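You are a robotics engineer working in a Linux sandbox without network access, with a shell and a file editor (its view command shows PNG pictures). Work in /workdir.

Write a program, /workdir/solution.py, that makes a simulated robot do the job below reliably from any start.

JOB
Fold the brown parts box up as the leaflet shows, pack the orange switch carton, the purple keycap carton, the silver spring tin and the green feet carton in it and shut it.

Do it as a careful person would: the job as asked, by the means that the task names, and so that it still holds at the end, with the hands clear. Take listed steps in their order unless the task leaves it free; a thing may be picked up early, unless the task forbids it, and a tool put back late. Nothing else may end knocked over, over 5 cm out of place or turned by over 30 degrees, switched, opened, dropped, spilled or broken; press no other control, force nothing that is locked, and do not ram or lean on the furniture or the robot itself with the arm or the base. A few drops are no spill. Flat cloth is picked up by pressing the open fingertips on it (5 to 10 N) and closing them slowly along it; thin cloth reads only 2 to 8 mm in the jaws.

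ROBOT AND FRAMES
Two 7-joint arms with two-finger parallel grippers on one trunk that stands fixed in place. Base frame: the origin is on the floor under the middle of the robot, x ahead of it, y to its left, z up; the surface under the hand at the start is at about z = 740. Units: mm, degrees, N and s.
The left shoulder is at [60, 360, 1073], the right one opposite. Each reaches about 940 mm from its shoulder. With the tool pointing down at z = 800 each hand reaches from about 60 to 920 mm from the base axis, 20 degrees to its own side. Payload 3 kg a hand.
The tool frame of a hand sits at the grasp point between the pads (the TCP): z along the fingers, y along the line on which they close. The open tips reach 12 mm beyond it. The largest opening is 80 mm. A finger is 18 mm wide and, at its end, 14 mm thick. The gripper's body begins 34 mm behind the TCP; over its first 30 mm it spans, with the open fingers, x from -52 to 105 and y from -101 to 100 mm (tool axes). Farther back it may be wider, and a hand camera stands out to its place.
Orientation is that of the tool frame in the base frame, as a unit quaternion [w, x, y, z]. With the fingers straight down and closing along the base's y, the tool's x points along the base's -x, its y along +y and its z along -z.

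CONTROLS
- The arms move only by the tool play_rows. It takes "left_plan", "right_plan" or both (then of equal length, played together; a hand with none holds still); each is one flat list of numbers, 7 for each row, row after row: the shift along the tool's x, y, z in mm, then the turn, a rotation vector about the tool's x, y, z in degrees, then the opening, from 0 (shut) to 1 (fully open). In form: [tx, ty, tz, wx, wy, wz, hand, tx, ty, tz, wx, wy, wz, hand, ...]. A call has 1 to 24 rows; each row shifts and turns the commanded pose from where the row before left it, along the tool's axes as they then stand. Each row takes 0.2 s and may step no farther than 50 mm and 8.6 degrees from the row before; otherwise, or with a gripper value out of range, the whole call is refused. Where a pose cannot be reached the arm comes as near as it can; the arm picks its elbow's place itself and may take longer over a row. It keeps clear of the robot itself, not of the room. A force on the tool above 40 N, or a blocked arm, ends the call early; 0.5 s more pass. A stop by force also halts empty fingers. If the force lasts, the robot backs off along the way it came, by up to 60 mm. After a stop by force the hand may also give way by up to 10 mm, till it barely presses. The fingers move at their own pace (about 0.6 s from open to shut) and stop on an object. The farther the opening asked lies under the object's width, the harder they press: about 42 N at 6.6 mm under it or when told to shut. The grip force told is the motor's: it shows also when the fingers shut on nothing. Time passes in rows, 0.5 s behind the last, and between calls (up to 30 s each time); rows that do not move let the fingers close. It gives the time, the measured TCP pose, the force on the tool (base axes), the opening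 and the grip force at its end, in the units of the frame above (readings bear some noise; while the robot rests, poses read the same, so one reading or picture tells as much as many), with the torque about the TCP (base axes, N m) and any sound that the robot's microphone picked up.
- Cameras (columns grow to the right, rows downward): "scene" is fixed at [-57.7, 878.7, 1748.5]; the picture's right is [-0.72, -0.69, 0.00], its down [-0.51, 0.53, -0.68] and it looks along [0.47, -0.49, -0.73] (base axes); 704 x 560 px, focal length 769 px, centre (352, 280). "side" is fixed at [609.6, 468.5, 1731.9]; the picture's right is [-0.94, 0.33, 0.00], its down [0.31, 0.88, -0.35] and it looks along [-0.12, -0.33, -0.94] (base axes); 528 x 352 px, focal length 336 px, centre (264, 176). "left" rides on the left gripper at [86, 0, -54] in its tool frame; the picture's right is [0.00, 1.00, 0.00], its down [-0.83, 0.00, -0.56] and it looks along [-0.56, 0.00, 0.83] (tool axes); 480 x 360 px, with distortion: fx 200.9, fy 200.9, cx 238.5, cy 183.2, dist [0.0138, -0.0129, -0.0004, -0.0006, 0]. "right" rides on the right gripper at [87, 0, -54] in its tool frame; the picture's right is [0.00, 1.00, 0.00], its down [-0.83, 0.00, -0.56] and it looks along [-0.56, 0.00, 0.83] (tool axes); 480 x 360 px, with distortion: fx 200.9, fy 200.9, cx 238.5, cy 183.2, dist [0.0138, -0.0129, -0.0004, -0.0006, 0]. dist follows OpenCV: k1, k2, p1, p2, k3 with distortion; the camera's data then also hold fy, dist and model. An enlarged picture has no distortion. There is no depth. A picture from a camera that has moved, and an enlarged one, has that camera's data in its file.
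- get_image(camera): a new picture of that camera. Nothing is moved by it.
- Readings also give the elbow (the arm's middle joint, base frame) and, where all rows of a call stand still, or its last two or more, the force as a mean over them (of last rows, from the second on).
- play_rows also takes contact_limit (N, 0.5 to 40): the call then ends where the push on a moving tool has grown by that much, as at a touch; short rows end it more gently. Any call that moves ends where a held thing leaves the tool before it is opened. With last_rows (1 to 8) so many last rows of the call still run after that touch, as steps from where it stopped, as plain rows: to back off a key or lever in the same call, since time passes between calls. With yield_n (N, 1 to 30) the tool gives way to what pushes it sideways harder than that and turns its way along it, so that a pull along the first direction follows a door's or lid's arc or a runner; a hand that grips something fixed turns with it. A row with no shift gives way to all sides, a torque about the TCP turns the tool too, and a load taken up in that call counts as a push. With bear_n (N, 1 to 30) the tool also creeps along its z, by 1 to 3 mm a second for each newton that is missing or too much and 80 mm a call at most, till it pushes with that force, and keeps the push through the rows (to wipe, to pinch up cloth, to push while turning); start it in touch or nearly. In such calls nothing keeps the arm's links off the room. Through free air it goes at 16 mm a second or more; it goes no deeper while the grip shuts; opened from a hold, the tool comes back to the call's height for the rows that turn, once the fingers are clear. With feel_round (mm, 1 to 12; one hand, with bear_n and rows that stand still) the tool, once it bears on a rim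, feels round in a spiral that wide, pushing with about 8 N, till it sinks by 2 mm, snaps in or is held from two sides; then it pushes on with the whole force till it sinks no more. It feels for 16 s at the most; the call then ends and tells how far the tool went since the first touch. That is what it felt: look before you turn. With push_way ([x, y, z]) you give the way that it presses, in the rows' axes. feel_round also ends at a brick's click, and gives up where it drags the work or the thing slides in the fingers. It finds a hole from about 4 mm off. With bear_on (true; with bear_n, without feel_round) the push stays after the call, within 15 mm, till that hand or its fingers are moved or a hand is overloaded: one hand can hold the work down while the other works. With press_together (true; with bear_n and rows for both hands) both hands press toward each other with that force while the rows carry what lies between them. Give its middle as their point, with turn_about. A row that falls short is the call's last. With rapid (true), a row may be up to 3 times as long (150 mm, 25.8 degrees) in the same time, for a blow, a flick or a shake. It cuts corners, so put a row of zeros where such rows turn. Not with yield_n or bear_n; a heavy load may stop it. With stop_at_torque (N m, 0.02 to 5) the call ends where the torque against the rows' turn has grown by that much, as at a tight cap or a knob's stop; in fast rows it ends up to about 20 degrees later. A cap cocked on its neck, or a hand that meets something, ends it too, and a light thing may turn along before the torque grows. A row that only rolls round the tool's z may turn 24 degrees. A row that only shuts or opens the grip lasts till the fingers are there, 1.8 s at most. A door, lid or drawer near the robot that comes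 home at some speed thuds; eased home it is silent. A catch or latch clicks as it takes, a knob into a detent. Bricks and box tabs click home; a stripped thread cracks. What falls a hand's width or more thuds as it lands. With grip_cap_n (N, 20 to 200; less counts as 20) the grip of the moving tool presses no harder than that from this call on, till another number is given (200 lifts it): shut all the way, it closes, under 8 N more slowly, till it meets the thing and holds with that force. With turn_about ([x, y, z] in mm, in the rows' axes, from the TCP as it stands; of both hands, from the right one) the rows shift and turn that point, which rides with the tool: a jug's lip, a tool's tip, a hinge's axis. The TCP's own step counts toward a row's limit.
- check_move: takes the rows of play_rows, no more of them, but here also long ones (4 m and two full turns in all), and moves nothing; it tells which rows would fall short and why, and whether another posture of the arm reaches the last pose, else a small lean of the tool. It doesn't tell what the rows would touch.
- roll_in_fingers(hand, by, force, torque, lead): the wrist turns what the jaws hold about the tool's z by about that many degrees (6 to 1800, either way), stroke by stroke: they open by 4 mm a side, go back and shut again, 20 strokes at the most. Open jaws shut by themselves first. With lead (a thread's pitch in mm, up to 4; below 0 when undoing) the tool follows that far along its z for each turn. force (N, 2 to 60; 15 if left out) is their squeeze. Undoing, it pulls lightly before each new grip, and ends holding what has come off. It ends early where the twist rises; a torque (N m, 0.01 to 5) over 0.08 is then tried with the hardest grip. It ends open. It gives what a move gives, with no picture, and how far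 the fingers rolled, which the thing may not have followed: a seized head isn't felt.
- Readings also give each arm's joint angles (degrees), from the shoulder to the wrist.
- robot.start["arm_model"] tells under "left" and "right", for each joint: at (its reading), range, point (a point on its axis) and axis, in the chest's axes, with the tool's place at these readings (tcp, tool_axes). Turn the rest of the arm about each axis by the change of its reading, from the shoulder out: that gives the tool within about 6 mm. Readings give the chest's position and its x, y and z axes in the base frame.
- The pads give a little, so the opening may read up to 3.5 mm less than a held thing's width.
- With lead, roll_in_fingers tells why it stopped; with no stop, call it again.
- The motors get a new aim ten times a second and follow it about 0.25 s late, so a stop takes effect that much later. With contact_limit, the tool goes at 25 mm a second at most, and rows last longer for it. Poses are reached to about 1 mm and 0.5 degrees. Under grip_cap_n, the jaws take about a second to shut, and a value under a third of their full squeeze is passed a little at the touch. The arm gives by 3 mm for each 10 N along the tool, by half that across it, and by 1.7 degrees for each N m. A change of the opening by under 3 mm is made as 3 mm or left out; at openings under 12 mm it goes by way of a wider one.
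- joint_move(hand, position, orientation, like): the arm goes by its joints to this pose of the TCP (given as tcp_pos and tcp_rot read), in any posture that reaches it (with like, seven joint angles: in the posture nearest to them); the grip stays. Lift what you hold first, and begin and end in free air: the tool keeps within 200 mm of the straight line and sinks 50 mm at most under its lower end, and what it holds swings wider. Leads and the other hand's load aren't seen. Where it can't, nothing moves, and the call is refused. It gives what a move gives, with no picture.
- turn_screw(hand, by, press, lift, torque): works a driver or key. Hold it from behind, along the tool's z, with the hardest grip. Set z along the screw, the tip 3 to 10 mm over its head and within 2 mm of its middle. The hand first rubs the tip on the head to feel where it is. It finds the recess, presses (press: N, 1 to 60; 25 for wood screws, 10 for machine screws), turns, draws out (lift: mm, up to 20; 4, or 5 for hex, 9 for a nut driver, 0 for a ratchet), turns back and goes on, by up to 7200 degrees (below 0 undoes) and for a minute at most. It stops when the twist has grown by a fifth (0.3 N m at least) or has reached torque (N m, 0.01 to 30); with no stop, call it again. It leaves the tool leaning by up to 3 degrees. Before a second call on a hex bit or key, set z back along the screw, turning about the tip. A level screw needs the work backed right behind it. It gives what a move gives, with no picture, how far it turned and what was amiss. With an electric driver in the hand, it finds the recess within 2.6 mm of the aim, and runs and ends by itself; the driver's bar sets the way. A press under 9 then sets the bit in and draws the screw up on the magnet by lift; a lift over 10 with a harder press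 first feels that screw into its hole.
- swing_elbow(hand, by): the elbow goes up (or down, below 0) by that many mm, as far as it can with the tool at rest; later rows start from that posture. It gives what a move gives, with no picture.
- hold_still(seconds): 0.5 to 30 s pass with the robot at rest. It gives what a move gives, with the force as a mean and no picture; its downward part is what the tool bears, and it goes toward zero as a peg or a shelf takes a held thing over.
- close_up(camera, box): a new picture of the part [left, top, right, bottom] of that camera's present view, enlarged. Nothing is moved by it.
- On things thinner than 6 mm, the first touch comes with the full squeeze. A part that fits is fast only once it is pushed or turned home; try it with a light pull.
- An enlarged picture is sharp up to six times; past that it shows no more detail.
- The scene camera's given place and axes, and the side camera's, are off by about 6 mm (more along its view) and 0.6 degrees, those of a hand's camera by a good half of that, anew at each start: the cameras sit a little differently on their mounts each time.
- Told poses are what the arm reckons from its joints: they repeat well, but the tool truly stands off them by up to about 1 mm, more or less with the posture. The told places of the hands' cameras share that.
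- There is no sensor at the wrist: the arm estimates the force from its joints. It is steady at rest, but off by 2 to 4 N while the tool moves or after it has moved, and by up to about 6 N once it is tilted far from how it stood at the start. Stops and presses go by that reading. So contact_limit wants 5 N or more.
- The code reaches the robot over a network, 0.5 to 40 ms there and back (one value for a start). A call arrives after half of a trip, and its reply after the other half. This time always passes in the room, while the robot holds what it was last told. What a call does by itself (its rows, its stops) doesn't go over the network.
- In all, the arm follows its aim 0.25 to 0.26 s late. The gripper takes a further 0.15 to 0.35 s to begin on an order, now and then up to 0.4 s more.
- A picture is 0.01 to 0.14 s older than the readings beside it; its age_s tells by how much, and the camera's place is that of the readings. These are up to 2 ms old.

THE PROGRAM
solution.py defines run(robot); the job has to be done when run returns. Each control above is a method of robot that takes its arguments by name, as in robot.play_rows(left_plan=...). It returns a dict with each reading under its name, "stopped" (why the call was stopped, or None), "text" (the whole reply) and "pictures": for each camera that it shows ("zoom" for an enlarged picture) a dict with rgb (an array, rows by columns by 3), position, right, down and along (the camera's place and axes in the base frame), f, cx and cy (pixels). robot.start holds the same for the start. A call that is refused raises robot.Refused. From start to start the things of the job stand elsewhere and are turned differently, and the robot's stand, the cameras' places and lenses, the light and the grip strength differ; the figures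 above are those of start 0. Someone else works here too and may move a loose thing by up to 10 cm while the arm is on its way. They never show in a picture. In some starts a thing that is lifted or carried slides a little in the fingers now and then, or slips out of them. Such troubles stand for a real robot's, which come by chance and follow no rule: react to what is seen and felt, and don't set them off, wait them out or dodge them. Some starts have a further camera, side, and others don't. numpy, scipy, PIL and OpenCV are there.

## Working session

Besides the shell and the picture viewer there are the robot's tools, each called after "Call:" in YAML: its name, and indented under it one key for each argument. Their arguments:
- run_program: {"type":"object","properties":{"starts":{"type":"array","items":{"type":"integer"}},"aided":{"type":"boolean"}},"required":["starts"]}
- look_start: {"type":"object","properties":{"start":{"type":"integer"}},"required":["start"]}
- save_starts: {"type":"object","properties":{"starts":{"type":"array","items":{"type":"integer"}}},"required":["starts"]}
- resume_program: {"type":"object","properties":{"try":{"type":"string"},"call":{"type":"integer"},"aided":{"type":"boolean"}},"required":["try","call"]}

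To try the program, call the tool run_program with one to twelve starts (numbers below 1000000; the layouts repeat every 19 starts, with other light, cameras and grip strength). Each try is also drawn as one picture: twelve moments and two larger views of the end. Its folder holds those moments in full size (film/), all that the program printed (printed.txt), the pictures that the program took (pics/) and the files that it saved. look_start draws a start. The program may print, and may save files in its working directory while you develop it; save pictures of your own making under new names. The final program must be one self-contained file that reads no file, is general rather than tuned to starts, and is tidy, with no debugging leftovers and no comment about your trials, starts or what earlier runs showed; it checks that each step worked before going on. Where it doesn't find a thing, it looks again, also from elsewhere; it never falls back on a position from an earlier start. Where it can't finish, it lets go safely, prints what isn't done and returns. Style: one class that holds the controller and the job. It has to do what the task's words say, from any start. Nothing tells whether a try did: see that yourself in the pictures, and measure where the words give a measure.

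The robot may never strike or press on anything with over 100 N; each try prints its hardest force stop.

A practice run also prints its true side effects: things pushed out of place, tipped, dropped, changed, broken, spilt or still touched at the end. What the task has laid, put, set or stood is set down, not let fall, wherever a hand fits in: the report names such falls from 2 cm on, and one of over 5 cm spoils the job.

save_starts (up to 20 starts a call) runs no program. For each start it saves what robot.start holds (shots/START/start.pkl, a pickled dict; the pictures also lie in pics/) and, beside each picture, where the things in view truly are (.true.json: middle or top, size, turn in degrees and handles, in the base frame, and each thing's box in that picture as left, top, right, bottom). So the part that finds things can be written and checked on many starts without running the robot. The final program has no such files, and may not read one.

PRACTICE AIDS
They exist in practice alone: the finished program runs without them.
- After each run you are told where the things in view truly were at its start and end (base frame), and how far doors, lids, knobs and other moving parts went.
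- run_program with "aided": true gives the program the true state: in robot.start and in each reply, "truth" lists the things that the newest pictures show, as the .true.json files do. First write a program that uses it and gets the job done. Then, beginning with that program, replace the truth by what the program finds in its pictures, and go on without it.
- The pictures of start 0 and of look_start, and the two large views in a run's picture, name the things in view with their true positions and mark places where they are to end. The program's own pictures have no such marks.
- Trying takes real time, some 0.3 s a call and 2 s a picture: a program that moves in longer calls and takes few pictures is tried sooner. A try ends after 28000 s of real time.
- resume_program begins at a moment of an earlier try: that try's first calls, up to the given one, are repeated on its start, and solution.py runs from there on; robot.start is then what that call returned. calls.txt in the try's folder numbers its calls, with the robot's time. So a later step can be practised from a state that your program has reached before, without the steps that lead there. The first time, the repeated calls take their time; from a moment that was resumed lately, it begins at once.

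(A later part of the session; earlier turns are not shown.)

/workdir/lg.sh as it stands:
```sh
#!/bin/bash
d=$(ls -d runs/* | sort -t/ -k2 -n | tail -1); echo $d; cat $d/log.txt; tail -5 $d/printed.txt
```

Call:
run_program:
  starts: [4]
  aided: true

```text
start 4: the program ran to its end; ended at 213 s after 133 calls; force stops 0; side effects: parts box is still touched; picture: runs/018_start4/film.png
truly, at the start (base frame, mm): brown parts box middle [554.0, 134.0, 741.0], turned -78.0 degrees; orange switch carton middle [437.0, -211.0, 754.0], turned 50.0 degrees; brown parts box inside top [556.0, 134.0, 743.0], turned -78.0 degrees; purple keycap carton middle [558.0, -193.0, 753.0], turned 43.0 degrees; silver spring tin middle [490.0, -266.0, 753.0], turned 47.0 degrees; green feet carton middle [505.0, -137.0, 753.0], turned 53.0 degrees; teal t-shirt middle [529.0, -536.0, 786.0], its own corners (two of the hem, then the upper outer ends) [[627.0, -579.0, 742.0], [595.0, -560.0, 741.0], [626.0, -496.0, 770.0], [625.0, -510.0, 744.0]], the middle of its top edge [470.0, -515.0, 819.0], 12% lying open; brown parts box left back ear middle [614.0, 270.0, 741.0], turned to 0.0 degrees (shut 90.0, open 0.0); brown parts box left lid wing middle [699.0, 276.0, 741.0], turned to 0.0 degrees (shut 90.0, open 0.0); brown parts box back wall middle [639.0, 151.0, 741.0], turned to -0.0 degrees (shut 90.0, open 0.0); brown parts box lid middle [718.0, 167.0, 741.0], turned to -0.0 degrees (shut 90.0, open 0.0); blue order tray middle [496.0, -204.0, 746.0], turned 47.0 degrees; brown parts box left side middle [530.0, 253.0, 741.0], turned to 0.0 degrees (shut 90.0, open 0.0); brown parts box lid flap middle [793.0, 183.0, 741.0], turned to 0.0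 degrees (shut 90.0, open 0.0); brown parts box right lid wing middle [743.0, 60.0, 741.0], turned to 0.0 degrees (shut 90.0, open 0.0); brown parts box right back ear middle [663.0, 33.0, 741.0], turned to 0.0 degrees (shut 90.0, open 0.0)
truly, at the end (base frame, mm): brown parts box middle [557.0, 134.0, 741.0], turned -79.0 degrees; brown parts box inside top [559.0, 134.0, 743.0], turned -79.0 degrees; purple keycap carton middle [558.0, -193.0, 753.0], turned 43.0 degrees; silver spring tin middle [490.0, -266.0, 753.0], turned 47.0 degrees; green feet carton middle [505.0, -137.0, 753.0], turned 53.0 degrees; brown parts box right side middle [581.0, 15.0, 742.0], turned to 0.6 degrees (shut 90.0, open 0.0); brown parts box left side middle [533.0, 252.0, 742.0], turned to -0.0 degrees (shut 90.0, open 0.0); brown parts box left front ear middle [448.0, 235.0, 742.0], turned to 0.0 degrees (shut 90.0, open 0.0); brown parts box right back ear middle [665.0, 32.0, 742.0], turned to 0.1 degrees (shut 90.0, open 0.0); brown parts box right front ear middle [496.0, -2.0, 742.0], turned to 0.0 degrees (shut 90.0, open 0.0); brown parts box left back ear middle [617.0, 269.0, 742.0], turned to 0.1 degrees (shut 90.0, open 0.0); brown parts box back wall middle [642.0, 151.0, 742.0], turned to 0.1 degrees (shut 90.0, open 0.0); brown parts box front wall middle [473.0, 117.0, 742.0], turned to 0.0 degrees (shut 90.0, open 0.0); brown parts box wall top middle [445.0, 111.0, 742.0], turned to -0.0 degrees (shut 90.0, open 0.0); brown parts box inner wall middle [419.0, 106.0, 742.0], turned to -0.0 degrees (shut 90.0, open 0.0); brown parts box right lid wing middle [746.0, 60.0, 742.0], turned to 0.2 degrees (shut 90.0, open 0.0)
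truly, parts that move: brown parts box left back ear turns from 90 (shut) to 0 (open) degrees: 0 at the start, 0 to 0.1 on the way, 0.1 at the end; brown parts box left lid wing turns from 90 (shut) to 0 (open) degrees: 0 at the start, 0 to 0 on the way, 0 at the end; brown parts box back wall turns from 90 (shut) to 0 (open) degrees: -0 at the start, -0 to 0.2 on the way, 0.1 at the end; brown parts box lid turns from 90 (shut) to 0 (open) degrees: -0 at the start, -0 to -0 on the way, -0 at the end; brown parts box left side turns from 90 (shut) to 0 (open) degrees: 0 at the start, 0 to 14.1 on the way, -0 at the end; brown parts box lid flap turns from 90 (shut) to 0 (open) degrees: 0 at the start, 0 to 0 on the way, 0 at the end; brown parts box right lid wing turns from 90 (shut) to 0 (open) degrees: 0 at the start, 0 to 0.2 on the way, 0.2 at the end; brown parts box right back ear turns from 90 (shut) to 0 (open) degrees: 0 at the start, 0 to 0.1 on the way, 0.1 at the end
```

```bash
cd /workdir; ./lg.sh | grep -v OFF | cut -c1-170
```

```text
runs/018_start4
#5 hold r p [570.8  57.4 757.4] err [ 0.4  0.4 10.4] 0.2 loc [78.4  0.5 17.4] Fl [ 0.9 -6.8 20.6] w 48.4 q [ 15  48  23 105   1  23 -73]
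pad lean 2.5 dz 0.6 pre 5.5 step 2.3: zc 0.7 x -2.5 F [-10.5   0.1  -1.6] rose 10.9 edge 1.0 rest -0.0 [556.0, 133.0, 741.0]
pad lean 2.5 dz 0 pre 5.5 step 2.3: zc 0.7 x -2.6 F [-11.4  -0.9   0.3] rose 11.5 edge 0.8 rest -0.0 [556.0, 133.0, 741.0]
pad lean 2.5 dz -1 pre 5.5 step 2.3: zc 0.8 x -3.4 F [-13.8  -2.   -1.1] rose 10.2 edge 9.8 rest 1.3 [557.0, 132.0, 741.0]
pad lean 2.5 dz -1 pre 3 step 2.3: zc 0.8 x -3.1 F [-6.9 -1.4  0.2] rose 11.0 edge 8.8 rest 1.1 [557.0, 132.0, 741.0]
pad lean 2.5 dz -1 pre 8 step 2.3: zc 1.0 x -4.4 F [-14.4  -1.4  -1.8] rose 11.6 edge 12.1 rest 1.0 [558.0, 131.0, 741.0]
pad lean 2.5 dz -1 pre 5.5 step 0.7: zc 1.4 x -8.4 F [ 1.6 -2.5 -1.9] rose 12.8 edge -0.0 rest -0.0 [558.0, 132.0, 741.0]
pad lean 2.5 dz -1 pre 5.5 step 5: zc 1.4 x -10.0 F [0.5 0.3 0. ] rose 13.9 edge -0.0 rest -0.0 [558.0, 132.0, 741.0]
pad lean 4 dz -1 pre 5.5 step 2.3: zc 2.8 x -10.7 F [ 1.1 -0.7  1. ] rose 13.4 edge -0.0 rest -0.0 [558.0, 133.0, 741.0]
pad lean 2.5 dz 0.6 pre 5.5 step 0.7: zc 2.2 x -11.3 F [ 0.6 -0.9 -1.2] rose 13.7 edge -0.0 rest -0.0 [558.0, 133.0, 741.0]
pad lean 2.5 dz 1.2 pre 5.5 step 2.3: zc 2.5 x -11.8 F [ 0.1 -2.7 -1.5] rose 14.4 edge -0.0 rest -0.0 [558.0, 133.0, 741.0]
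back lean -2 dz -0.5 pre 6 step 2.3: zc 3.9 x -12.5 F [ 0.6 -2.9 -1.8] rose 15.3 edge -0.0 rest -0.0 [558.0, 133.0, 741.0]
back lean 0 dz -0.5 pre 6 step 2.3: zc 3.2 x -12.1 F [ 0.4 -1.3 -1.7] rose 15.1 edge -0.0 rest -0.0 [558.0, 133.0, 741.0]
back lean 3 dz -0.5 pre 6 step 2.3: zc 4.1 x -12.0 F [ 0.4 -2.9 -1.7] rose 14.7 edge -0.0 rest -0.0 [557.0, 133.0, 741.0]
side lean -2 dz -0.5 pre 6 step 2.3: zc 4.0 x -12.2 F [-0.2 -2.8 -0.4] rose 14.6 edge -0.0 rest -0.0 [557.0, 134.0, 741.0]
side lean 0 dz -0.5 pre 6 step 2.3: zc 2.8 x -12.5 F [-0.1 -0.1 -2.1] rose 14.9 edge -0.0 rest -0.0 [557.0, 134.0, 741.0]
side lean 3 dz -0.5 pre 6 step 2.3: zc 3.6 x -12.4 F [ 0.5 -2.1 -0.5] rose 14.5 edge -0.0 rest -0.0 [557.0, 134.0, 741.0]
```

```bash
cd /workdir; ls; ls dev; cat b.sh lg.sh
```

```text
b.sh
dev
geo.py
lg.sh
pics
runs
shots
solution.py
start0
tmp
tools_montage.py
topview.py
v_tmp.py
e1.py
e10.py
e11.py
e12.py
e13.py
e14.py
e2.py
e3.py
e4.py
e5.py
e6.py
e7.py
e8.py
e9.py
kin.py
lib.py
prims.py
prims2.py
#!/bin/bash
cat dev/kin.py dev/lib.py dev/prims.py dev/prims2.py "$@" > solution.py
#!/bin/bash
d=$(ls -d runs/* | sort -t/ -k2 -n | tail -1); echo $d; cat $d/log.txt; tail -5 $d/printed.txt
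```

```bash
cd /workdir; cat dev/kin.py; echo ------; cat dev/lib.py
```

```text
import numpy as np
from scipy.spatial.transform import Rotation as Rot
from scipy.spatial import cKDTree
class Arm:
    def __init__(s,m,chest=(0,0,1073)):
        s.at=np.array(m['at']);s.rng=np.array(m['range']);s.P=np.array(m['point'])+chest;s.A=np.array(m['axis']);s.A/=np.linalg.norm(s.A,axis=1)[:,None]
        s.tcp=np.array(m['tcp'])+chest;u,_,v=np.linalg.svd(np.array(m['tool_axes']).T);s.R=u@v
    def fk(s,q):
        R=np.eye(3);t=np.zeros(3);P=[];A=[]
        Rs=Rot.from_rotvec(s.A*np.radians(np.array(q)-s.at)[:,None]).as_matrix()
        for i in range(7):
            P.append(R@s.P[i]+t);A.append(R@s.A[i])
            t=t+R@(s.P[i]-Rs[i]@s.P[i]);R=R@Rs[i]
        return R@s.tcp+t,R@s.R,np.array(P),np.array(A)
    def ik(s,p,R,q,n=60):
        q=np.array(q,float)
        for k in range(n):
            t,Q,P,A=s.fk(q);e=np.r_[(p-t)/300,Rot.from_matrix(R@Q.T).as_rotvec()]
            if np.abs(e).max()<2e-4: break
            J=np.c_[np.cross(A,t-P)/300,A].T
            m=np.minimum(q-s.rng[:,0],s.rng[:,1]-q);W=np.clip(m/15,.02,1)
            dq=W*(J.T@np.linalg.solve((J*W)@J.T+1e-4*np.eye(6),e))
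            dq*=min(1,.2/np.abs(dq).max());q=np.clip(q+np.degrees(dq),s.rng[:,0],s.rng[:,1])
        return q,np.abs(e).max()*300
def boxpts(lo,hi,d=8):
    g=[np.linspace(a,b,max(2,int((b-a)/d)+2)) for a,b in zip(lo,hi)]
    G=np.stack(np.meshgrid(*g,indexing='ij'),-1).reshape(-1,3)
    return G[((G==lo)|(G==hi)).any(1)]
def cyl(r,z0,z1,d=10):
    a=np.linspace(0,2*np.pi,int(6.3*r/d),endpoint=False)
    return np.array([(r*np.cos(t),r*np.sin(t),z) for t in a for z in np.linspace(z0,z1,int((z1-z0)/d)+2)])
BODY=np.vstack([boxpts((-18,-94,-44),(18,94,-34)),boxpts((-21,-101,-112),(21,101,-42)),boxpts((-52,-16,-80),(-21,16,-44)),
  boxpts((-12,-12,-12),(12,12,12))@Rot.from_euler('y',-34,degrees=True).as_matrix().T+(89,0,-61),boxpts((21,-5,-88),(80,5,-68)),
  cyl(32,-110,-85),cyl(45,-265,-108),boxpts((-28,30,-148),(28,88,-108))])
def handpts(o):
    f=np.vstack([boxpts((-8.7,0,-5.5),(8.7,13.5,12),5),boxpts((-10.5,0,-34),(10.5,25,-22),6),boxpts((-9.5,0,-22),(9.5,19,-5.5),6)])+(0,40*o,0)
    return np.vstack([f,f*(1,-1,1),BODY])
def spheres(arm,q,o):
    t,R,P,A=arm.fk(q)
    H=handpts(o)@R.T+t
    w=P[5];f=t-207*R[:,2];e=P[3]
    e2=w+(A[4]*((e-w)@A[4]))
    C=[(w+(f-w)*k,52) for k in(0,.5,1)]+[(w+A[5]*k,50) for k in(-45,45)]+[(w+(e2-w)*k,68) for k in np.linspace(.1,1,10)]+[(e,85)]+[(e+(P[0]-e)*k,75) for k in np.linspace(0,1,6)]
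    return H,np.array([c for c,r in C]),np.array([r for c,r in C])
def gap(a,b):
    Ha,Ca,ra=a;Hb,Cb,rb=b;ta,tb=cKDTree(Ha),cKDTree(Hb)
    return min(ta.query(Hb,distance_upper_bound=200)[0].min(),(ta.query(Cb)[0]-rb).min(),(tb.query(Ca)[0]-ra).min(),(np.linalg.norm(Ca[:,None]-Cb,axis=2)-ra[:,None]-rb).min())
ARM={'left': {'at': [8.84, 12.05, 4.58, 106.19, -1.08, 61.79, 13.89], 'range': [[-164.0, 164.0], [-99.0, 99.0], [-164.0, 164.0], [6.0, 174.0], [-164.0, 164.0], [-33.0, 179.0], [-209.0, 119.0]], 'point': [[60.0, 360.0, 0.0], [60.0, 360.0, 0.0], [125.2, 349.9, 309.0], [203.6, 331.0, 291.9], [570.5, 242.3, 183.1], [570.5, 242.3, 183.1], [655.9, 221.2, 76.1]], 'axis': [[0.0, 0.0, -1.0], [0.1538, 0.9881, 0.0], [-0.2063, 0.0321, -0.978], [0.2304, 0.973, -0.0167], [-0.8558, 0.2107, 0.4725], [0.239, 0.971, -0.0001], [-0.0002, 0.0001, 1.0]], 'slides': [False, False, False, False, False, False, False], 'tcp': [656.0, 221.2, -23.9], 'tool_axes': [[-1.0, -0.001, -0.0002], [-0.001, 1.0, -0.0001], [0.0002, -0.0001, -1.0]]}, 'right': {'at': [-1.28, 2.49, 0.05, 126.99, -0.03, 50.49, -1.23], 'range': [[-164.0, 164.0], [-99.0, 99.0], [-164.0, 164.0], [6.0, 174.0], [-164.0, 164.0], [-33.0, 179.0], [-209.0, 119.0]], 'point': [[60.0, -360.0, 0.0], [60.0, -360.0, 0.0], [73.8, -360.3, 315.7], [156.2, -362.1, 312.1], [504.9, -369.5, 131.6], [504.9, -369.5, 131.6], [592.9, -371.4, 24.6]], 'axis': [[0.0, 0.0, 1.0], [0.0223, 0.9998, 0.0], [0.0435, -0.001, 0.9991], [0.0214, 0.9998, 0.0], [0.7716, -0.0165, -0.6359], [0.0211, 0.9998, -0.0003], [0.0005, -0.0003, -1.0]], 'slides': [False, False, False, False, False, False, False], 'tcp': [593.0, -371.4, -75.4], 'tool_axes': [[-1.0, -0.0005, -0.0005], [-0.0005, 1.0, -0.0003], [0.0005, -0.0003, -1.0]]}}
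------
import numpy as np, cv2, json
from scipy.spatial.transform import Rotation as Rot, Slerp
np.set_printoptions(precision=1,suppress=True,linewidth=200)
import builtins
LOG=open('log.txt','w')
def print(*a,**k): builtins.print(*a,file=LOG,flush=True)
def V(*a): return np.array(a,float)
def unit(v): v=np.asarray(v,float); return v/np.linalg.norm(v)
def rot(axis,deg): return Rot.from_rotvec(unit(axis)*np.radians(deg)).as_matrix()
X,Y,Z=np.eye(3)
DOWN=np.diag([-1.,1,-1])
def q2m(q): return Rot.from_quat([q[1],q[2],q[3],q[0]]).as_matrix()
def m2q(R): x,y,z,w=Rot.from_matrix(R).as_quat(); return [float(w),float(x),float(y),float(z)]
def tool(cam_az,lean_az=0,lean=0):
    """camera side (tool x) towards azimuth cam_az; the body leans by `lean` towards azimuth lean_az"""
    R=rot(Z,cam_az-180)@DOWN
    return rot(rot(Z,lean_az)@Y,lean)@R
class Dev:
    def __init__(s,robot):
        s.r=robot; s.last=robot.start; s.cmd={}; s.open={}
        for h in('left','right'): s.sync(h); s.open[h]=min(1,max(0,s.last[h+'_gripper_width']/80))
        s.c=None; s.n=0
    def meas(s,h): return np.array(s.last[h+'_tcp_pos'],float),q2m(s.last[h+'_tcp_rot'])
    def sync(s,h): s.cmd[h]=s.meas(h)
    def force(s,h): return np.array(s.last[h+'_wrist_force'])
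    def call(s,name,**k):
        r=getattr(s.r,name)(**k); s.n+=1
        s.last={**s.last,**r}; return r
    def dense(s,h,way,step=40,turn=7):
        p,R=s.cmd[h]; o=s.open[h]; out=[]
        for w in way:
            q,Q=np.array(w[0],float),w[1]; o=w[2] if len(w)>2 and w[2] is not None else o
            rv=Rot.from_matrix(R.T@Q).as_rotvec()
            n=max(1,int(np.ceil(max(np.linalg.norm(q-p)/step,np.degrees(np.linalg.norm(rv))/turn)-1e-6)))
            for i in range(1,n+1): out.append((p+(q-p)*i/n,R@Rot.from_rotvec(rv*i/n).as_matrix(),o))
            p,R=q,Q
        return out
    def rows(s,h,poses):
        p,R=s.cmd[h]; out=[]
        for q,Q,o in poses:
            out+=[*(R.T@(q-p)),*np.degrees(Rot.from_matrix(R.T@Q).as_rotvec()),o]; p,R=q,Q
        return [round(float(v),4) for v in out]
    def play(s,ways,step=40,turn=7,say=None,**k):
        D={h:s.dense(h,w,step,turn) for h,w in ways.items()}
        n=max(map(len,D.values()))
        for h in D: D[h]+= [D[h][-1]]*(n-len(D[h]))
        for i in range(0,n,24):
            r=s.call('play_rows',**{h+'_plan':s.rows(h,D[h][i:i+24]) for h in D},**k)
            for h in D:
                e=D[h][i:i+24][-1]; s.cmd[h]=e[:2]; s.open[h]=e[2]
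            for key in r:
                if 'out of reach' in key: print('   SHORT',key[:5],r[key]); s.sync(key.split()[0]); return r
            if r['stopped'] or 'bear_n' in k or 'yield_n' in k:
                if r['stopped']: print('   STOP',r['stopped'][:110])
                for h in D: s.sync(h)
                if r['stopped']: break
        if say is not None:
            for h in D: s.say(h,say)
            extra=[l for l in r['text'].split('\n') if not l.startswith(('time','left_','right_','chest','left joints','right joints','stop'))]
            if extra: print('   ',extra)
        return r
    def go(s,h,p=None,R=None,o=None,**k):
        return s.play({h:[(s.cmd[h][0] if p is None else p,s.cmd[h][1] if R is None else R,o)]},**k)
    def jm(s,h,p,R,like=None):
        k={} if like is None else {'like':[float(v) for v in like]}
        r=s.call('joint_move',hand=h,position=[float(v) for v in p],orientation=m2q(R),**k); s.sync(h); return r
    def say(s,h,t=''):
        p,R=s.meas(h); e=np.degrees(np.linalg.norm(Rot.from_matrix(R.T@s.cmd[h][1]).as_rotvec()))
        loc=f' loc {s.B.T@(p-s.c)} Fl {s.B.T@s.force(h)}' if s.c is not None else f' F {s.force(h)}'
        print(f"#{s.n} {t} {h[0]} p {p} err {p-s.cmd[h][0]} {e:.1f}{loc} w {s.last[h+'_gripper_width']} q {np.round(s.last[h+'_joint angles']).astype(int)}")
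    def truth(s,r=None):
        return {t['name'].replace('brown parts box ','') or 'lost':t for t in (r or s.last).get('truth',[])}
    def box_from_truth(s):
        b=s.truth()['brown parts box']; s.c=V(*b['centre'][:2],740); s.yaw=b['yaw']; s.B=rot(Z,b['yaw'])
    def W(s,*p): return s.c+s.B@np.array(p,float).ravel()
    def angles(s,t=''):
        T=s.truth(); b=T.get('brown parts box',{})
        print(f'#{s.n} {t} ANG',b.get('centre'),b.get('yaw'),b.get('tilt'),' '.join(f"{''.join(w[0] for w in k.split()) if ' ' in k else k}={v['now']:.0f}" for k,v in sorted(T.items()) if 'now' in v))
    def snap(s,t='',cam='scene',at=None,size=200):
        if at is None: at=s.W(0,0,30)
        c=s.r.start['pictures'].get(cam) if s.r.start.get('pictures') else None
        if c is None or cam in('left','right'):
            if not hasattr(s,'cams'): s.cams={}
            if cam not in s.cams or cam in('left','right'): s.cams[cam]=s.call('get_image',camera=cam)['pictures'][cam]
            c=s.cams[cam]
        d=at-c['position']; z=d@c['along']; u=d@c['right']/z*c['f']+c['cx']; v=d@c['down']/z*c['f']+c['cy']; w=size/z*c['f']
        H,Wd=c['rgb'].shape[:2]
        r=s.call('close_up',camera=cam,box=[int(max(0,u-w)),int(max(0,v-w*H/Wd)),int(min(Wd,u+w)),int(min(H,v+w*H/Wd))])
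        s.angles(t); return r
    def T(s,cam_az,lean_az=0,lean=0): return s.B@tool(cam_az,lean_az,lean)
    def tip(s,h,p,R,off=(0,0,12),o=None): return (s.W(p)-R@np.array(off,float),R,o)
    def still(s,h,n=2,say=None): return s.play({h:[s.cmd[h]]*n},say=say)
    def press(s,h,p,R,o=0,depth=6,z=3):
        """put the lowest fingertip corner on the card at p and press"""
        low=max(-(R@V(x,y,12))[2] for x in(-8.5,8.5) for y in(-13.5-40*o,13.5+40*o))
        q=s.W(p[0],p[1],0)-R@V(0,0,12); q[2]=740+z+low
        s.play({h:[(q+70*Z,R,o),(q+4*Z,R,o)]})
        s.go(h,q-0.5*Z,step=1); s.go(h,q-depth*Z,step=2,say='pressed')
```

```bash
cd /workdir; cat dev/prims.py; echo ------; cat dev/prims2.py; echo -----; cat dev/e13.py; echo -----; cat dev/e14.py
```

```text
def dirv(az): return V(np.cos(np.radians(az)),np.sin(np.radians(az)),0)
TIPS=np.array([(x,y,11.6) for x in(-8.5,8.5) for y in(-13,13)])
class P(Dev):
    def __init__(s,robot):
        super().__init__(robot); s.arms={h:Arm(ARM[h]) for h in ARM}; s.mingap=999
    def call(s,name,**k):
        r=super().call(name,**k)
        if name in('play_rows','joint_move'):
            g=gap(*[spheres(s.arms[h],s.last[h+'_joint angles'],s.open[h]) for h in('left','right')])
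            if g<15: print(f'   #{s.n} GAP {g:.0f}')
        return r
    def play(s,ways,**k):
        r=super().play(ways,**k)
        for h in ways:
            p,R=s.meas(h); e=np.degrees(np.linalg.norm(Rot.from_matrix(R.T@s.cmd[h][1]).as_rotvec())); dp=p-s.cmd[h][0]
            if e>2 or np.linalg.norm(dp[:2])>4 or not -4<dp[2]<14: s.say(h,'OFF')
        return r
    def see(s,t='',cam='scene',size=170,at=(0,0,20),update=True):
        s.snap(t,cam,s.W(at),size)
        if update and 'brown parts box' in s.truth():
            b=s.truth()['brown parts box']
            if np.hypot(*(V(*b['centre'][:2])-s.c[:2]))>2.5 or abs(b['yaw']-s.yaw)>1: s.box_from_truth(); print('    box updated')
    def rise(s,h,z=130):
        p,R=s.cmd[h]; s.play({h:[(V(p[0],p[1],max(p[2],740+z)),R)]})
    def park(s,h):
        s.rise(h); sg=1 if h=='left' else -1
        s.play({h:[(V(500,s.c[1]+sg*300,930),s.cmd[h][1])]})
    def over(s,h,pose,z=130):
        s.rise(h,z); s.play({h:[(V(pose[0][0],pose[0][1],740+z),pose[1],pose[2])]})
    def hold(s,h,p,R,o=0,depth=9):
        low=max(-(R@V(x,y,12))[2] for x in(-8.5,8.5) for y in(-13.5-40*o,13.5+40*o))
        q=s.W(p[0],p[1],0)-R@V(0,0,12); q[2]=743+low
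        s.over(h,(q,R,o)); s.go(h,q+4*Z); s.go(h,q-0.5*Z,step=1); s.go(h,q-depth*Z,step=2,say='hold')
    def drag(s,h,c,yaw,at=(0,30),cam=270):
        s.hold(h,at,s.T(cam),1,depth=7); p,R=s.cmd[h]; l=s.B.T@(p-s.c); Rl=s.B.T@R
        s.c=V(*c,740); s.yaw=yaw; s.B=rot(Z,yaw)
        s.go(h,s.W(l),s.B@Rl,step=10,turn=3); s.go(h,s.cmd[h][0]+12*Z,step=3); s.rise(h)
    def lift(s,h,hinge,az,L,cam,top=70,pre=3.5,o=1):
        R=s.T(cam,az,3); u=dirv(az); sg=np.sign((s.B.T@R)[:,1]@u); c=(0,40*o*sg,11.4); H=V(*hinge,1.5)
        def at(x,z): return s.tip(h,H+u*x+(z-1.5)*Z,R,c,o)
        def arc(r,a): return at(r*np.cos(np.radians(a)),1.5+r*np.sin(np.radians(a)))
        s.over(h,at(L+7,0)); s.play({h:[at(L+7,4)]}); s.play({h:[at(L+7,-.3),at(L-pre,.3)]},step=1)
        s.play({h:[arc(L-pre,b) for b in range(2,41,3)]+[arc(L-pre-(b-40)/6,b) for b in range(43,top+1,3)]},step=3)
        s.play({h:[at(L+10,L)]},step=8)
    def crease_pose(s,h,hinge,az,r,a,R):
        u=dirv(az); t=u*np.cos(np.radians(a))+Z*np.sin(np.radians(a)); n=u*np.sin(np.radians(a))-Z*np.cos(np.radians(a))
        C=TIPS@(s.B.T@R).T; m=C.mean(0)
        return (s.W(V(*hinge,1.5)+t*r+n*(1.5-((C-m)@n).min())-m),R,0)
    def crease(s,h,hinge,az,r,peak,cam,lean=25,start=35):
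        R=s.T(cam,az,lean); f=lambda a,r=r: s.crease_pose(h,hinge,az,r,a,R)
        e=f(start); e0=(e[0]+s.B@dirv(az)*25,R,0)
        s.over(h,e0); s.play({h:[e0]})
        s.play({h:[e]+[f(a) for a in np.linspace(start,peak,int((peak-start)/6))]},step=5)
        s.snap(f'peak {peak}',at=s.W(*hinge,20),size=150)
        s.play({h:[f(a) for a in np.linspace(peak,70,12)]},step=6); s.rise(h)
    def ear_pose(s,h,sx,sy,a,R,r=42,z=22):
        t=V(-sx*np.sin(np.radians(a)),sy*np.cos(np.radians(a)),0); n=V(sx*np.cos(np.radians(a)),sy*np.sin(np.radians(a)),0)
        C=TIPS@(s.B.T@R).T; m=C.mean(0)
        return (s.W(V(sx*96.5,sy*58,z)+t*r+n*(1.5-((C-m)@n).min())-m),R,0)
    def ear(s,h,sx,sy,peak,R,**k):
        f=lambda a: s.ear_pose(h,sx,sy,a,R,**k)
        s.over(h,f(-20)); s.play({h:[f(-20)]})
        s.play({h:[f(a) for a in np.linspace(-20,peak,30)]},step=6)
        s.snap(f'peak {peak}',at=s.W(sx*80,sy*50,20),size=150)
        s.play({h:[f(a) for a in np.linspace(peak,70,12)]},step=8); s.rise(h)
------
def cs(a): return np.cos(np.radians(a)),np.sin(np.radians(a))
class Q(P):
    LOW={'left':60,'right':100}
    def split(s,h,R):
        """azimuth (in the arm's continuous range) and lean rotation vector"""
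        ax=np.cross(-Z,R[:,2]); n=np.linalg.norm(ax); rv=ax/n*np.arctan2(n,-R[2,2]) if n>1e-9 else V(0,0,0)
        x=Rot.from_rotvec(-rv).apply(R[:,0]); az=np.degrees(np.arctan2(x[1],x[0]))
        return (az-s.LOW[h]+30)%360+s.LOW[h]-30,rv
    def route(s,h,pose,z=130):
        p,R=s.cmd[h]; q,Qr=pose[:2]; o=pose[2] if len(pose)>2 else None
        a=V(p[0],p[1],max(p[2],740+z)); b=V(q[0],q[1],max(q[2],740+z))
        (a0,l0),(a1,l1)=s.split(h,R),s.split(h,Qr)
        n=max(1,int(np.ceil(max(np.linalg.norm(b-a)/45,(abs(a1-a0)+np.degrees(np.linalg.norm(l1-l0)))/8))))
        way=[(a,R,None)] if a[2]>p[2]+1 else []
        for t in np.linspace(0,1,n+1)[1:]:
            way.append((a+(b-a)*t,Rot.from_rotvec(l0+(l1-l0)*t).as_matrix()@tool(a0+(a1-a0)*t),o))
        return way
    def over(s,h,pose,z=130): s.play({h:s.route(h,pose,z)},step=46,turn=8.2)
    def park(s,h):
        s.over(h,(V(480,s.c[1]+(330 if h=='left' else -400),940),tool(180)))
    def wait(s,t): s.call('hold_still',seconds=t)
    def ang(s,t='',cam='side'):
        s.call('get_image',camera=cam); s.angles(t)
    def padpose(s,h,hinge,az,cam):
        u=dirv(az); sg=np.sign((s.B.T@s.T(cam))[:,1]@u); H=V(*hinge,0)
        def at(x,z,lean=2.5,o=1): return s.tip(h,H+u*x+z*Z,s.T(cam,az,lean),(0,40*o*sg,12),o)
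        return at
    def raise_edge(s,h,at,L,pre=5.5,top=70,z=130):
        s.over(h,at(L+5,0),z); s.play({h:[at(L+5,5)]}); s.play({h:[at(L+5,-1)]},step=1)
        z0=-1+s.meas(h)[0][2]-s.cmd[h][0][2]+.6
        s.play({h:[at(L+5,z0),at(L+5,z0),at(L-pre,z0)]},step=1,say=f'preload z0={z0:.1f}')
        rad=lambda a: np.interp(a,[0,40,70],[L-pre,L-pre,L-pre-4])
        s.play({h:[at(rad(a)*cs(a)[0],z0+rad(a)*cs(a)[1]) for a in [*range(2,41,3),*range(45,top+1,5)]]},step=5)
    def crease(s,h,at,r,peak,dwell=8,start=75,lean=18):
        arc=lambda a,n=1.5: at(r*cs(a)[0]+n*cs(a)[1],1.5+r*cs(a)[1]-n*cs(a)[0],np.interp(a,[60,100],[2.5,lean]) if start>70 else lean)
        s.play({h:[arc(a) for a in np.linspace(start,peak,int((peak-start)/6))]},step=6)
        s.ang(f'peak {peak}'); s.wait(dwell)
        s.play({h:[arc(a) for a in np.linspace(peak,65,10)]},step=10); s.rise(h)
    def hold_floor(s,h,sx,X=60,lean=12):
        s.hold(h,(sx*X,0),s.T(0 if sx>0 else 180,0 if sx>0 else 180,lean),.6,depth=10)
    def pinch(s,h,sx,Y=0,lean=0,cam=270,z=24,press=0):
        R=s.T(cam,90,lean); f=lambda z,o: s.tip(h,(sx*96.5,Y,z),R,(0,0,12),o)
        s.over(h,f(z,.6)); s.play({h:[f(z,.6)]},step=25); s.play({h:[f(z,0)]})
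        if press: s.play({h:[f(z-press,0)]},step=1.5)
        s.say(h,'pinch')
    def release(s,h,o=.6):
        p,R=s.meas(h); s.play({h:[(p,R,0)]}); s.play({h:[(p,R,o)]}); s.rise(h)
    def carry(s,h,c,yaw,xmax,ymin):
        p,R=s.cmd[h]; l=s.B.T@(p-s.c)+3*Z; Rl=s.B.T@R; dy=(yaw-s.yaw+180)%360-180; way=[]
        O=np.array([(sx*x,y,0) for sx in(-1,1) for x,y in((75,264),(133,201),(146,-98),(134,-117),(90,-166))]); mid=V(0,45,0)
        m0=s.W(mid); m1=V(*c,740)+rot(Z,yaw)@mid
        for t in np.linspace(0,1,25):
            B=rot(Z,s.yaw+dy*t); cc=m0+(m1-m0)*t-B@mid; o=O@B.T+cc
            k=min(1,6*t); cc=cc+k*V(-max(0,o[:,0].max()-xmax),max(0,ymin-o[:,1].min()),0)
            way.append((cc+B@l,B@Rl,0))
        s.play({h:way},step=15,turn=5); s.c=cc; s.yaw=yaw; s.B=B; s.go(h,s.cmd[h][0]-3*Z)
    def ear(s,h,sx,sy,peak,cam,r=42,z=31,dwell=8):
        R=s.T(cam); f=lambda a: s.ear_pose(h,sx,sy,a,R,r,z)
        e=f(0); e0=(e[0]+s.B@V(sx*18,0,0),R,0)
        s.over(h,e0); s.play({h:[e0]})
        s.play({h:[f(a) for a in np.linspace(0,peak,20)]},step=8)
        s.see(f'ear peak {peak}',update=False); s.wait(dwell)
        s.play({h:[f(a) for a in np.linspace(peak,65,8)]},step=10); s.rise(h)
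-----
def run(robot):
    d=Q(robot); d.box_from_truth(); L=49.5
    d.park('left'); d.hold_floor('right',1,70,15)
    h='left'; at=d.padpose(h,(-96.5,0),180,270)
    d.raise_edge(h,at,L); d.ang('lifted')
    d.play({h:[at(6,27,0)]+[at(6,27,0,o) for o in np.linspace(1,.12,10)]+[at(0,27,0,0)]*3},step=5); d.say(h,'pinched')
    d.park('right'); d.carry(h,(490,200),-90,765,35); d.wait(3); d.release(h,1); d.see('carried'); d.box_from_truth()
    d.hold_floor('left',-1,65)
    h='right'; at=d.padpose(h,(96.5,0),0,270); d.raise_edge(h,at,L); d.crease(h,at,37,140); d.see('right side')
    d.park('left'); d.hold_floor('right',1,60)
    h='left'; at=d.padpose(h,(-96.5,0),180,270); d.over(h,at(L,22,18)); d.play({h:[at(L,22,18)]}); d.crease(h,at,37,140,start=55); d.see('left side')
    d.park('left'); d.pinch('right',1,0,press=5)
    d.ear('left',-1,1,145,180); d.see('lbe'); d.ear('left',-1,-1,145,180); d.see('lfe')
    d.release('right'); d.park('right'); d.pinch('left',-1,0,press=5)
    d.ear('right',1,1,145,0); d.see('rbe'); d.ear('right',1,-1,145,0); d.see('rfe')
    d.release('left'); d.park('left'); d.see('end')
-----
def run(robot):
    d=Q(robot); d.box_from_truth(); L=49.5
    d.park('left'); d.hold_floor('right',1,75,18)
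    h='left'; H=V(-96.5,0,0); u=dirv(180)
    def test(name,cam,lean,ref,o,dz,pre,step):
        R=d.T(cam,180,lean); at=lambda x,z: d.tip(h,H+u*x+z*Z,R,ref,o)
        d.over(h,at(L+5,0),35); d.play({h:[at(L+5,5)]}); d.play({h:[at(L+5,-1.5)]},step=1)
        zc=-1.5+d.meas(h)[0][2]-d.cmd[h][0][2]; z0=zc+dz
        d.play({h:[at(L+5,z0),at(L-pre,z0)]},step=1); F=d.B.T@d.force(h); xm=(d.B.T@(d.meas(h)[0]-at(L,0)[0]))@u
        d.play({h:[at(L-pre,zc+3),at(L-pre-1,zc+10)]},step=step)
        zm=d.meas(h)[0][2]-at(0,zc)[0][2]
        d.call('get_image',camera='side'); a=d.truth()['left side']['now']
        d.play({h:[at(L-pre,zc+1),at(L+5,zc+1),at(L+5,20)]},step=3)
        d.call('get_image',camera='side'); b=d.truth()
        print(name,f'lean {lean} dz {dz} pre {pre} step {step}: zc {zc:.1f} x {xm:.1f} F {F} rose {zm:.1f} edge {49.5*np.sin(np.radians(a)):.1f} rest',b['left side']['now'],b['brown parts box']['centre'])
    sg=np.sign((d.B.T@d.T(270))[:,1]@u)
    pad=lambda *a: test('pad',270,a[0],(0,40*sg,12),1,*a[1:])
    pad(2.5,.6,5.5,2.3); pad(2.5,0,5.5,2.3); pad(2.5,-1,5.5,2.3); pad(2.5,-1,3,2.3); pad(2.5,-1,8,2.3); pad(2.5,-1,5.5,.7); pad(2.5,-1,5.5,5); pad(4,-1,5.5,2.3); pad(2.5,.6,5.5,.7); pad(2.5,1.2,5.5,2.3)
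    for lean in(-2,0,3): test('back',270,lean,(0,-13.5*sg,12),0,-.5,6,2.3)
    for lean in(-2,0,3): test('side',180,lean,(-8.7,0,12),0,-.5,6,2.3)
```

```bash
cd /workdir; ls runs; ls runs/018*; ls shots/4 shots/4/pics; ls tmp | head -80; cat shots/4/pics/*scene*.true.json | head -c 5000
```

```text
002_start0
003_start4
004_start4
005_start4
006_start4
007_start4
008_start4
009_start4
010_start4
011_start4
012_start4
013_start4
014_start4
015_start4
016_start4
017_start4
018_start4
calls.txt
film
film.png
log.txt
pics
printed.txt
solution.py
shots/4:
pics
start.pkl

shots/4/pics:
000_left.json
000_left.png
000_left.true.json
000_right.json
000_right.png
000_right.true.json
000_scene.json
000_scene.png
000_scene.true.json
000_side.json
000_side.png
000_side.true.json
m1.png
m2.png
m3.png
rect.png
v.py
{"time_s": 0.0, "things": [{"name": "brown parts box", "centre": [554.0, 134.0, 741.0], "size": [193.0, 123.0, 3.0], "yaw": -78.0, "tilt": 0, "foot_top_z": [740.0, 743.0], "box": [313, 307, 403, 420]}, {"name": "orange switch carton", "centre": [437.0, -211.0, 754.0], "size": [76.0, 38.0, 20.0], "yaw": 50.0, "tilt": 0, "foot_top_z": [744.0, 764.0], "box": [450, 201, 497, 236]}, {"name": "brown parts box inside", "top": [556.0, 134.0, 743.0], "size": [166.0, 86.0], "yaw": -78.0}, {"name": "purple keycap carton", "centre": [558.0, -193.0, 753.0], "size": [62.0, 40.0, 19.0], "yaw": 43.0, "tilt": 0, "foot_top_z": [744.0, 763.0], "box": [386, 197, 427, 228]}, {"name": "silver spring tin", "centre": [490.0, -266.0, 753.0], "size": [42.0, 42.0, 18.0], "yaw": 47.0, "tilt": 0, "foot_top_z": [744.0, 762.0], "box": [439, 183, 462, 205]}, {"name": "green feet carton", "centre": [505.0, -137.0, 753.0], "size": [44.0, 36.0, 18.0], "yaw": 53.0, "tilt": 0, "foot_top_z": [744.0, 762.0], "box":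 [412, 224, 445, 253]}, {"name": "teal t-shirt", "centre": [529.0, -536.0, 786.0], "corners": [[442.0, -622.0, 807.0], [624.0, -638.0, 755.0], [609.0, -441.0, 745.0], [483.0, -418.0, 750.0]], "top_z": 881.0, "own_corners": [[627.0, -579.0, 742.0], [595.0, -560.0, 741.0], [626.0, -496.0, 770.0], [625.0, -510.0, 744.0]], "lies_open": 0.12, "neck": [470.0, -515.0, 819.0], "box": [404, 57, 512, 151]}, {"name": "brown parts box left back ear", "centre": [614.0, 270.0, 741.0], "handles": [[637.0, 264.0, 741.0]], "moves": "turns", "axis": [0.2, -0.98, 0.0], "pivot": [587.0, 265.0, 741.0], "now": 0.0, "shut_open": [90.0, 0.0], "box": [271, 412, 315, 444]}, {"name": "brown parts box left lid wing", "centre": [699.0, 276.0, 741.0], "handles": [[707.0, 293.0, 741.0]], "moves": "turns", "axis": [0.98, 0.2, 0.0], "pivot": [700.0, 258.0, 741.0], "now": 0.0, "shut_open": [90.0, 0.0], "box": [205, 403, 274, 432]}, {"name": "brown parts box back wall", "centre": [639.0, 151.0, 741.0], "moves": "turns", "axis": [0.2, -0.98, 0.0], "pivot": [615.0, 146.0, 741.0], "now": -0.0, "shut_open": [90.0, 0.0], "box": [278, 305, 327, 414]}, {"name": "brown parts box lid", "centre": [718.0, 167.0, 741.0], "moves": "turns", "axis": [0.2, -0.98, 0.0], "pivot": [663.0, 156.0, 741.0], "now": -0.0, "shut_open": [90.0, 0.0], "box": [200, 303, 296, 409]}, {"name": "blue order tray", "centre": [496.0, -204.0, 746.0], "size": [220.0, 170.0, 12.0], "yaw": 47.0, "tilt": 0, "foot_top_z": [740.0, 752.0], "box": [366, 172, 516, 270]}, {"name": "brown parts box left side", "centre": [530.0, 253.0, 741.0], "moves": "turns", "axis": [0.98, 0.2, 0.0], "pivot": [535.0, 229.0, 741.0], "now": 0.0, "shut_open": [90.0, 0.0], "box": [310, 413, 398, 452]}, {"name": "brown parts box lid flap", "centre": [793.0, 183.0, 741.0],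 "handles": [[806.0, 185.0, 741.0]], "moves": "turns", "axis": [0.2, -0.98, 0.0], "pivot": [773.0, 179.0, 741.0], "now": 0.0, "shut_open": [90.0, 0.0], "box": [175, 306, 226, 400]}, {"name": "brown parts box right lid wing", "centre": [743.0, 60.0, 741.0], "handles": [[757.0, 48.0, 741.0]], "moves": "turns", "axis": [-0.98, -0.2, 0.0], "pivot": [737.0, 77.0, 741.0], "now": 0.0, "shut_open": [90.0, 0.0], "box": [232, 285, 292, 307]}, {"name": "brown parts box right back ear", "centre": [663.0, 33.0, 741.0], "handles": [[682.0, 41.0, 741.0]], "moves": "turns", "axis": [0.2, -0.98, 0.0], "pivot": [636.0, 26.0, 741.0], "now": 0.0, "shut_open": [90.0, 0.0], "box": [294, 284, 331, 306]}]}
```

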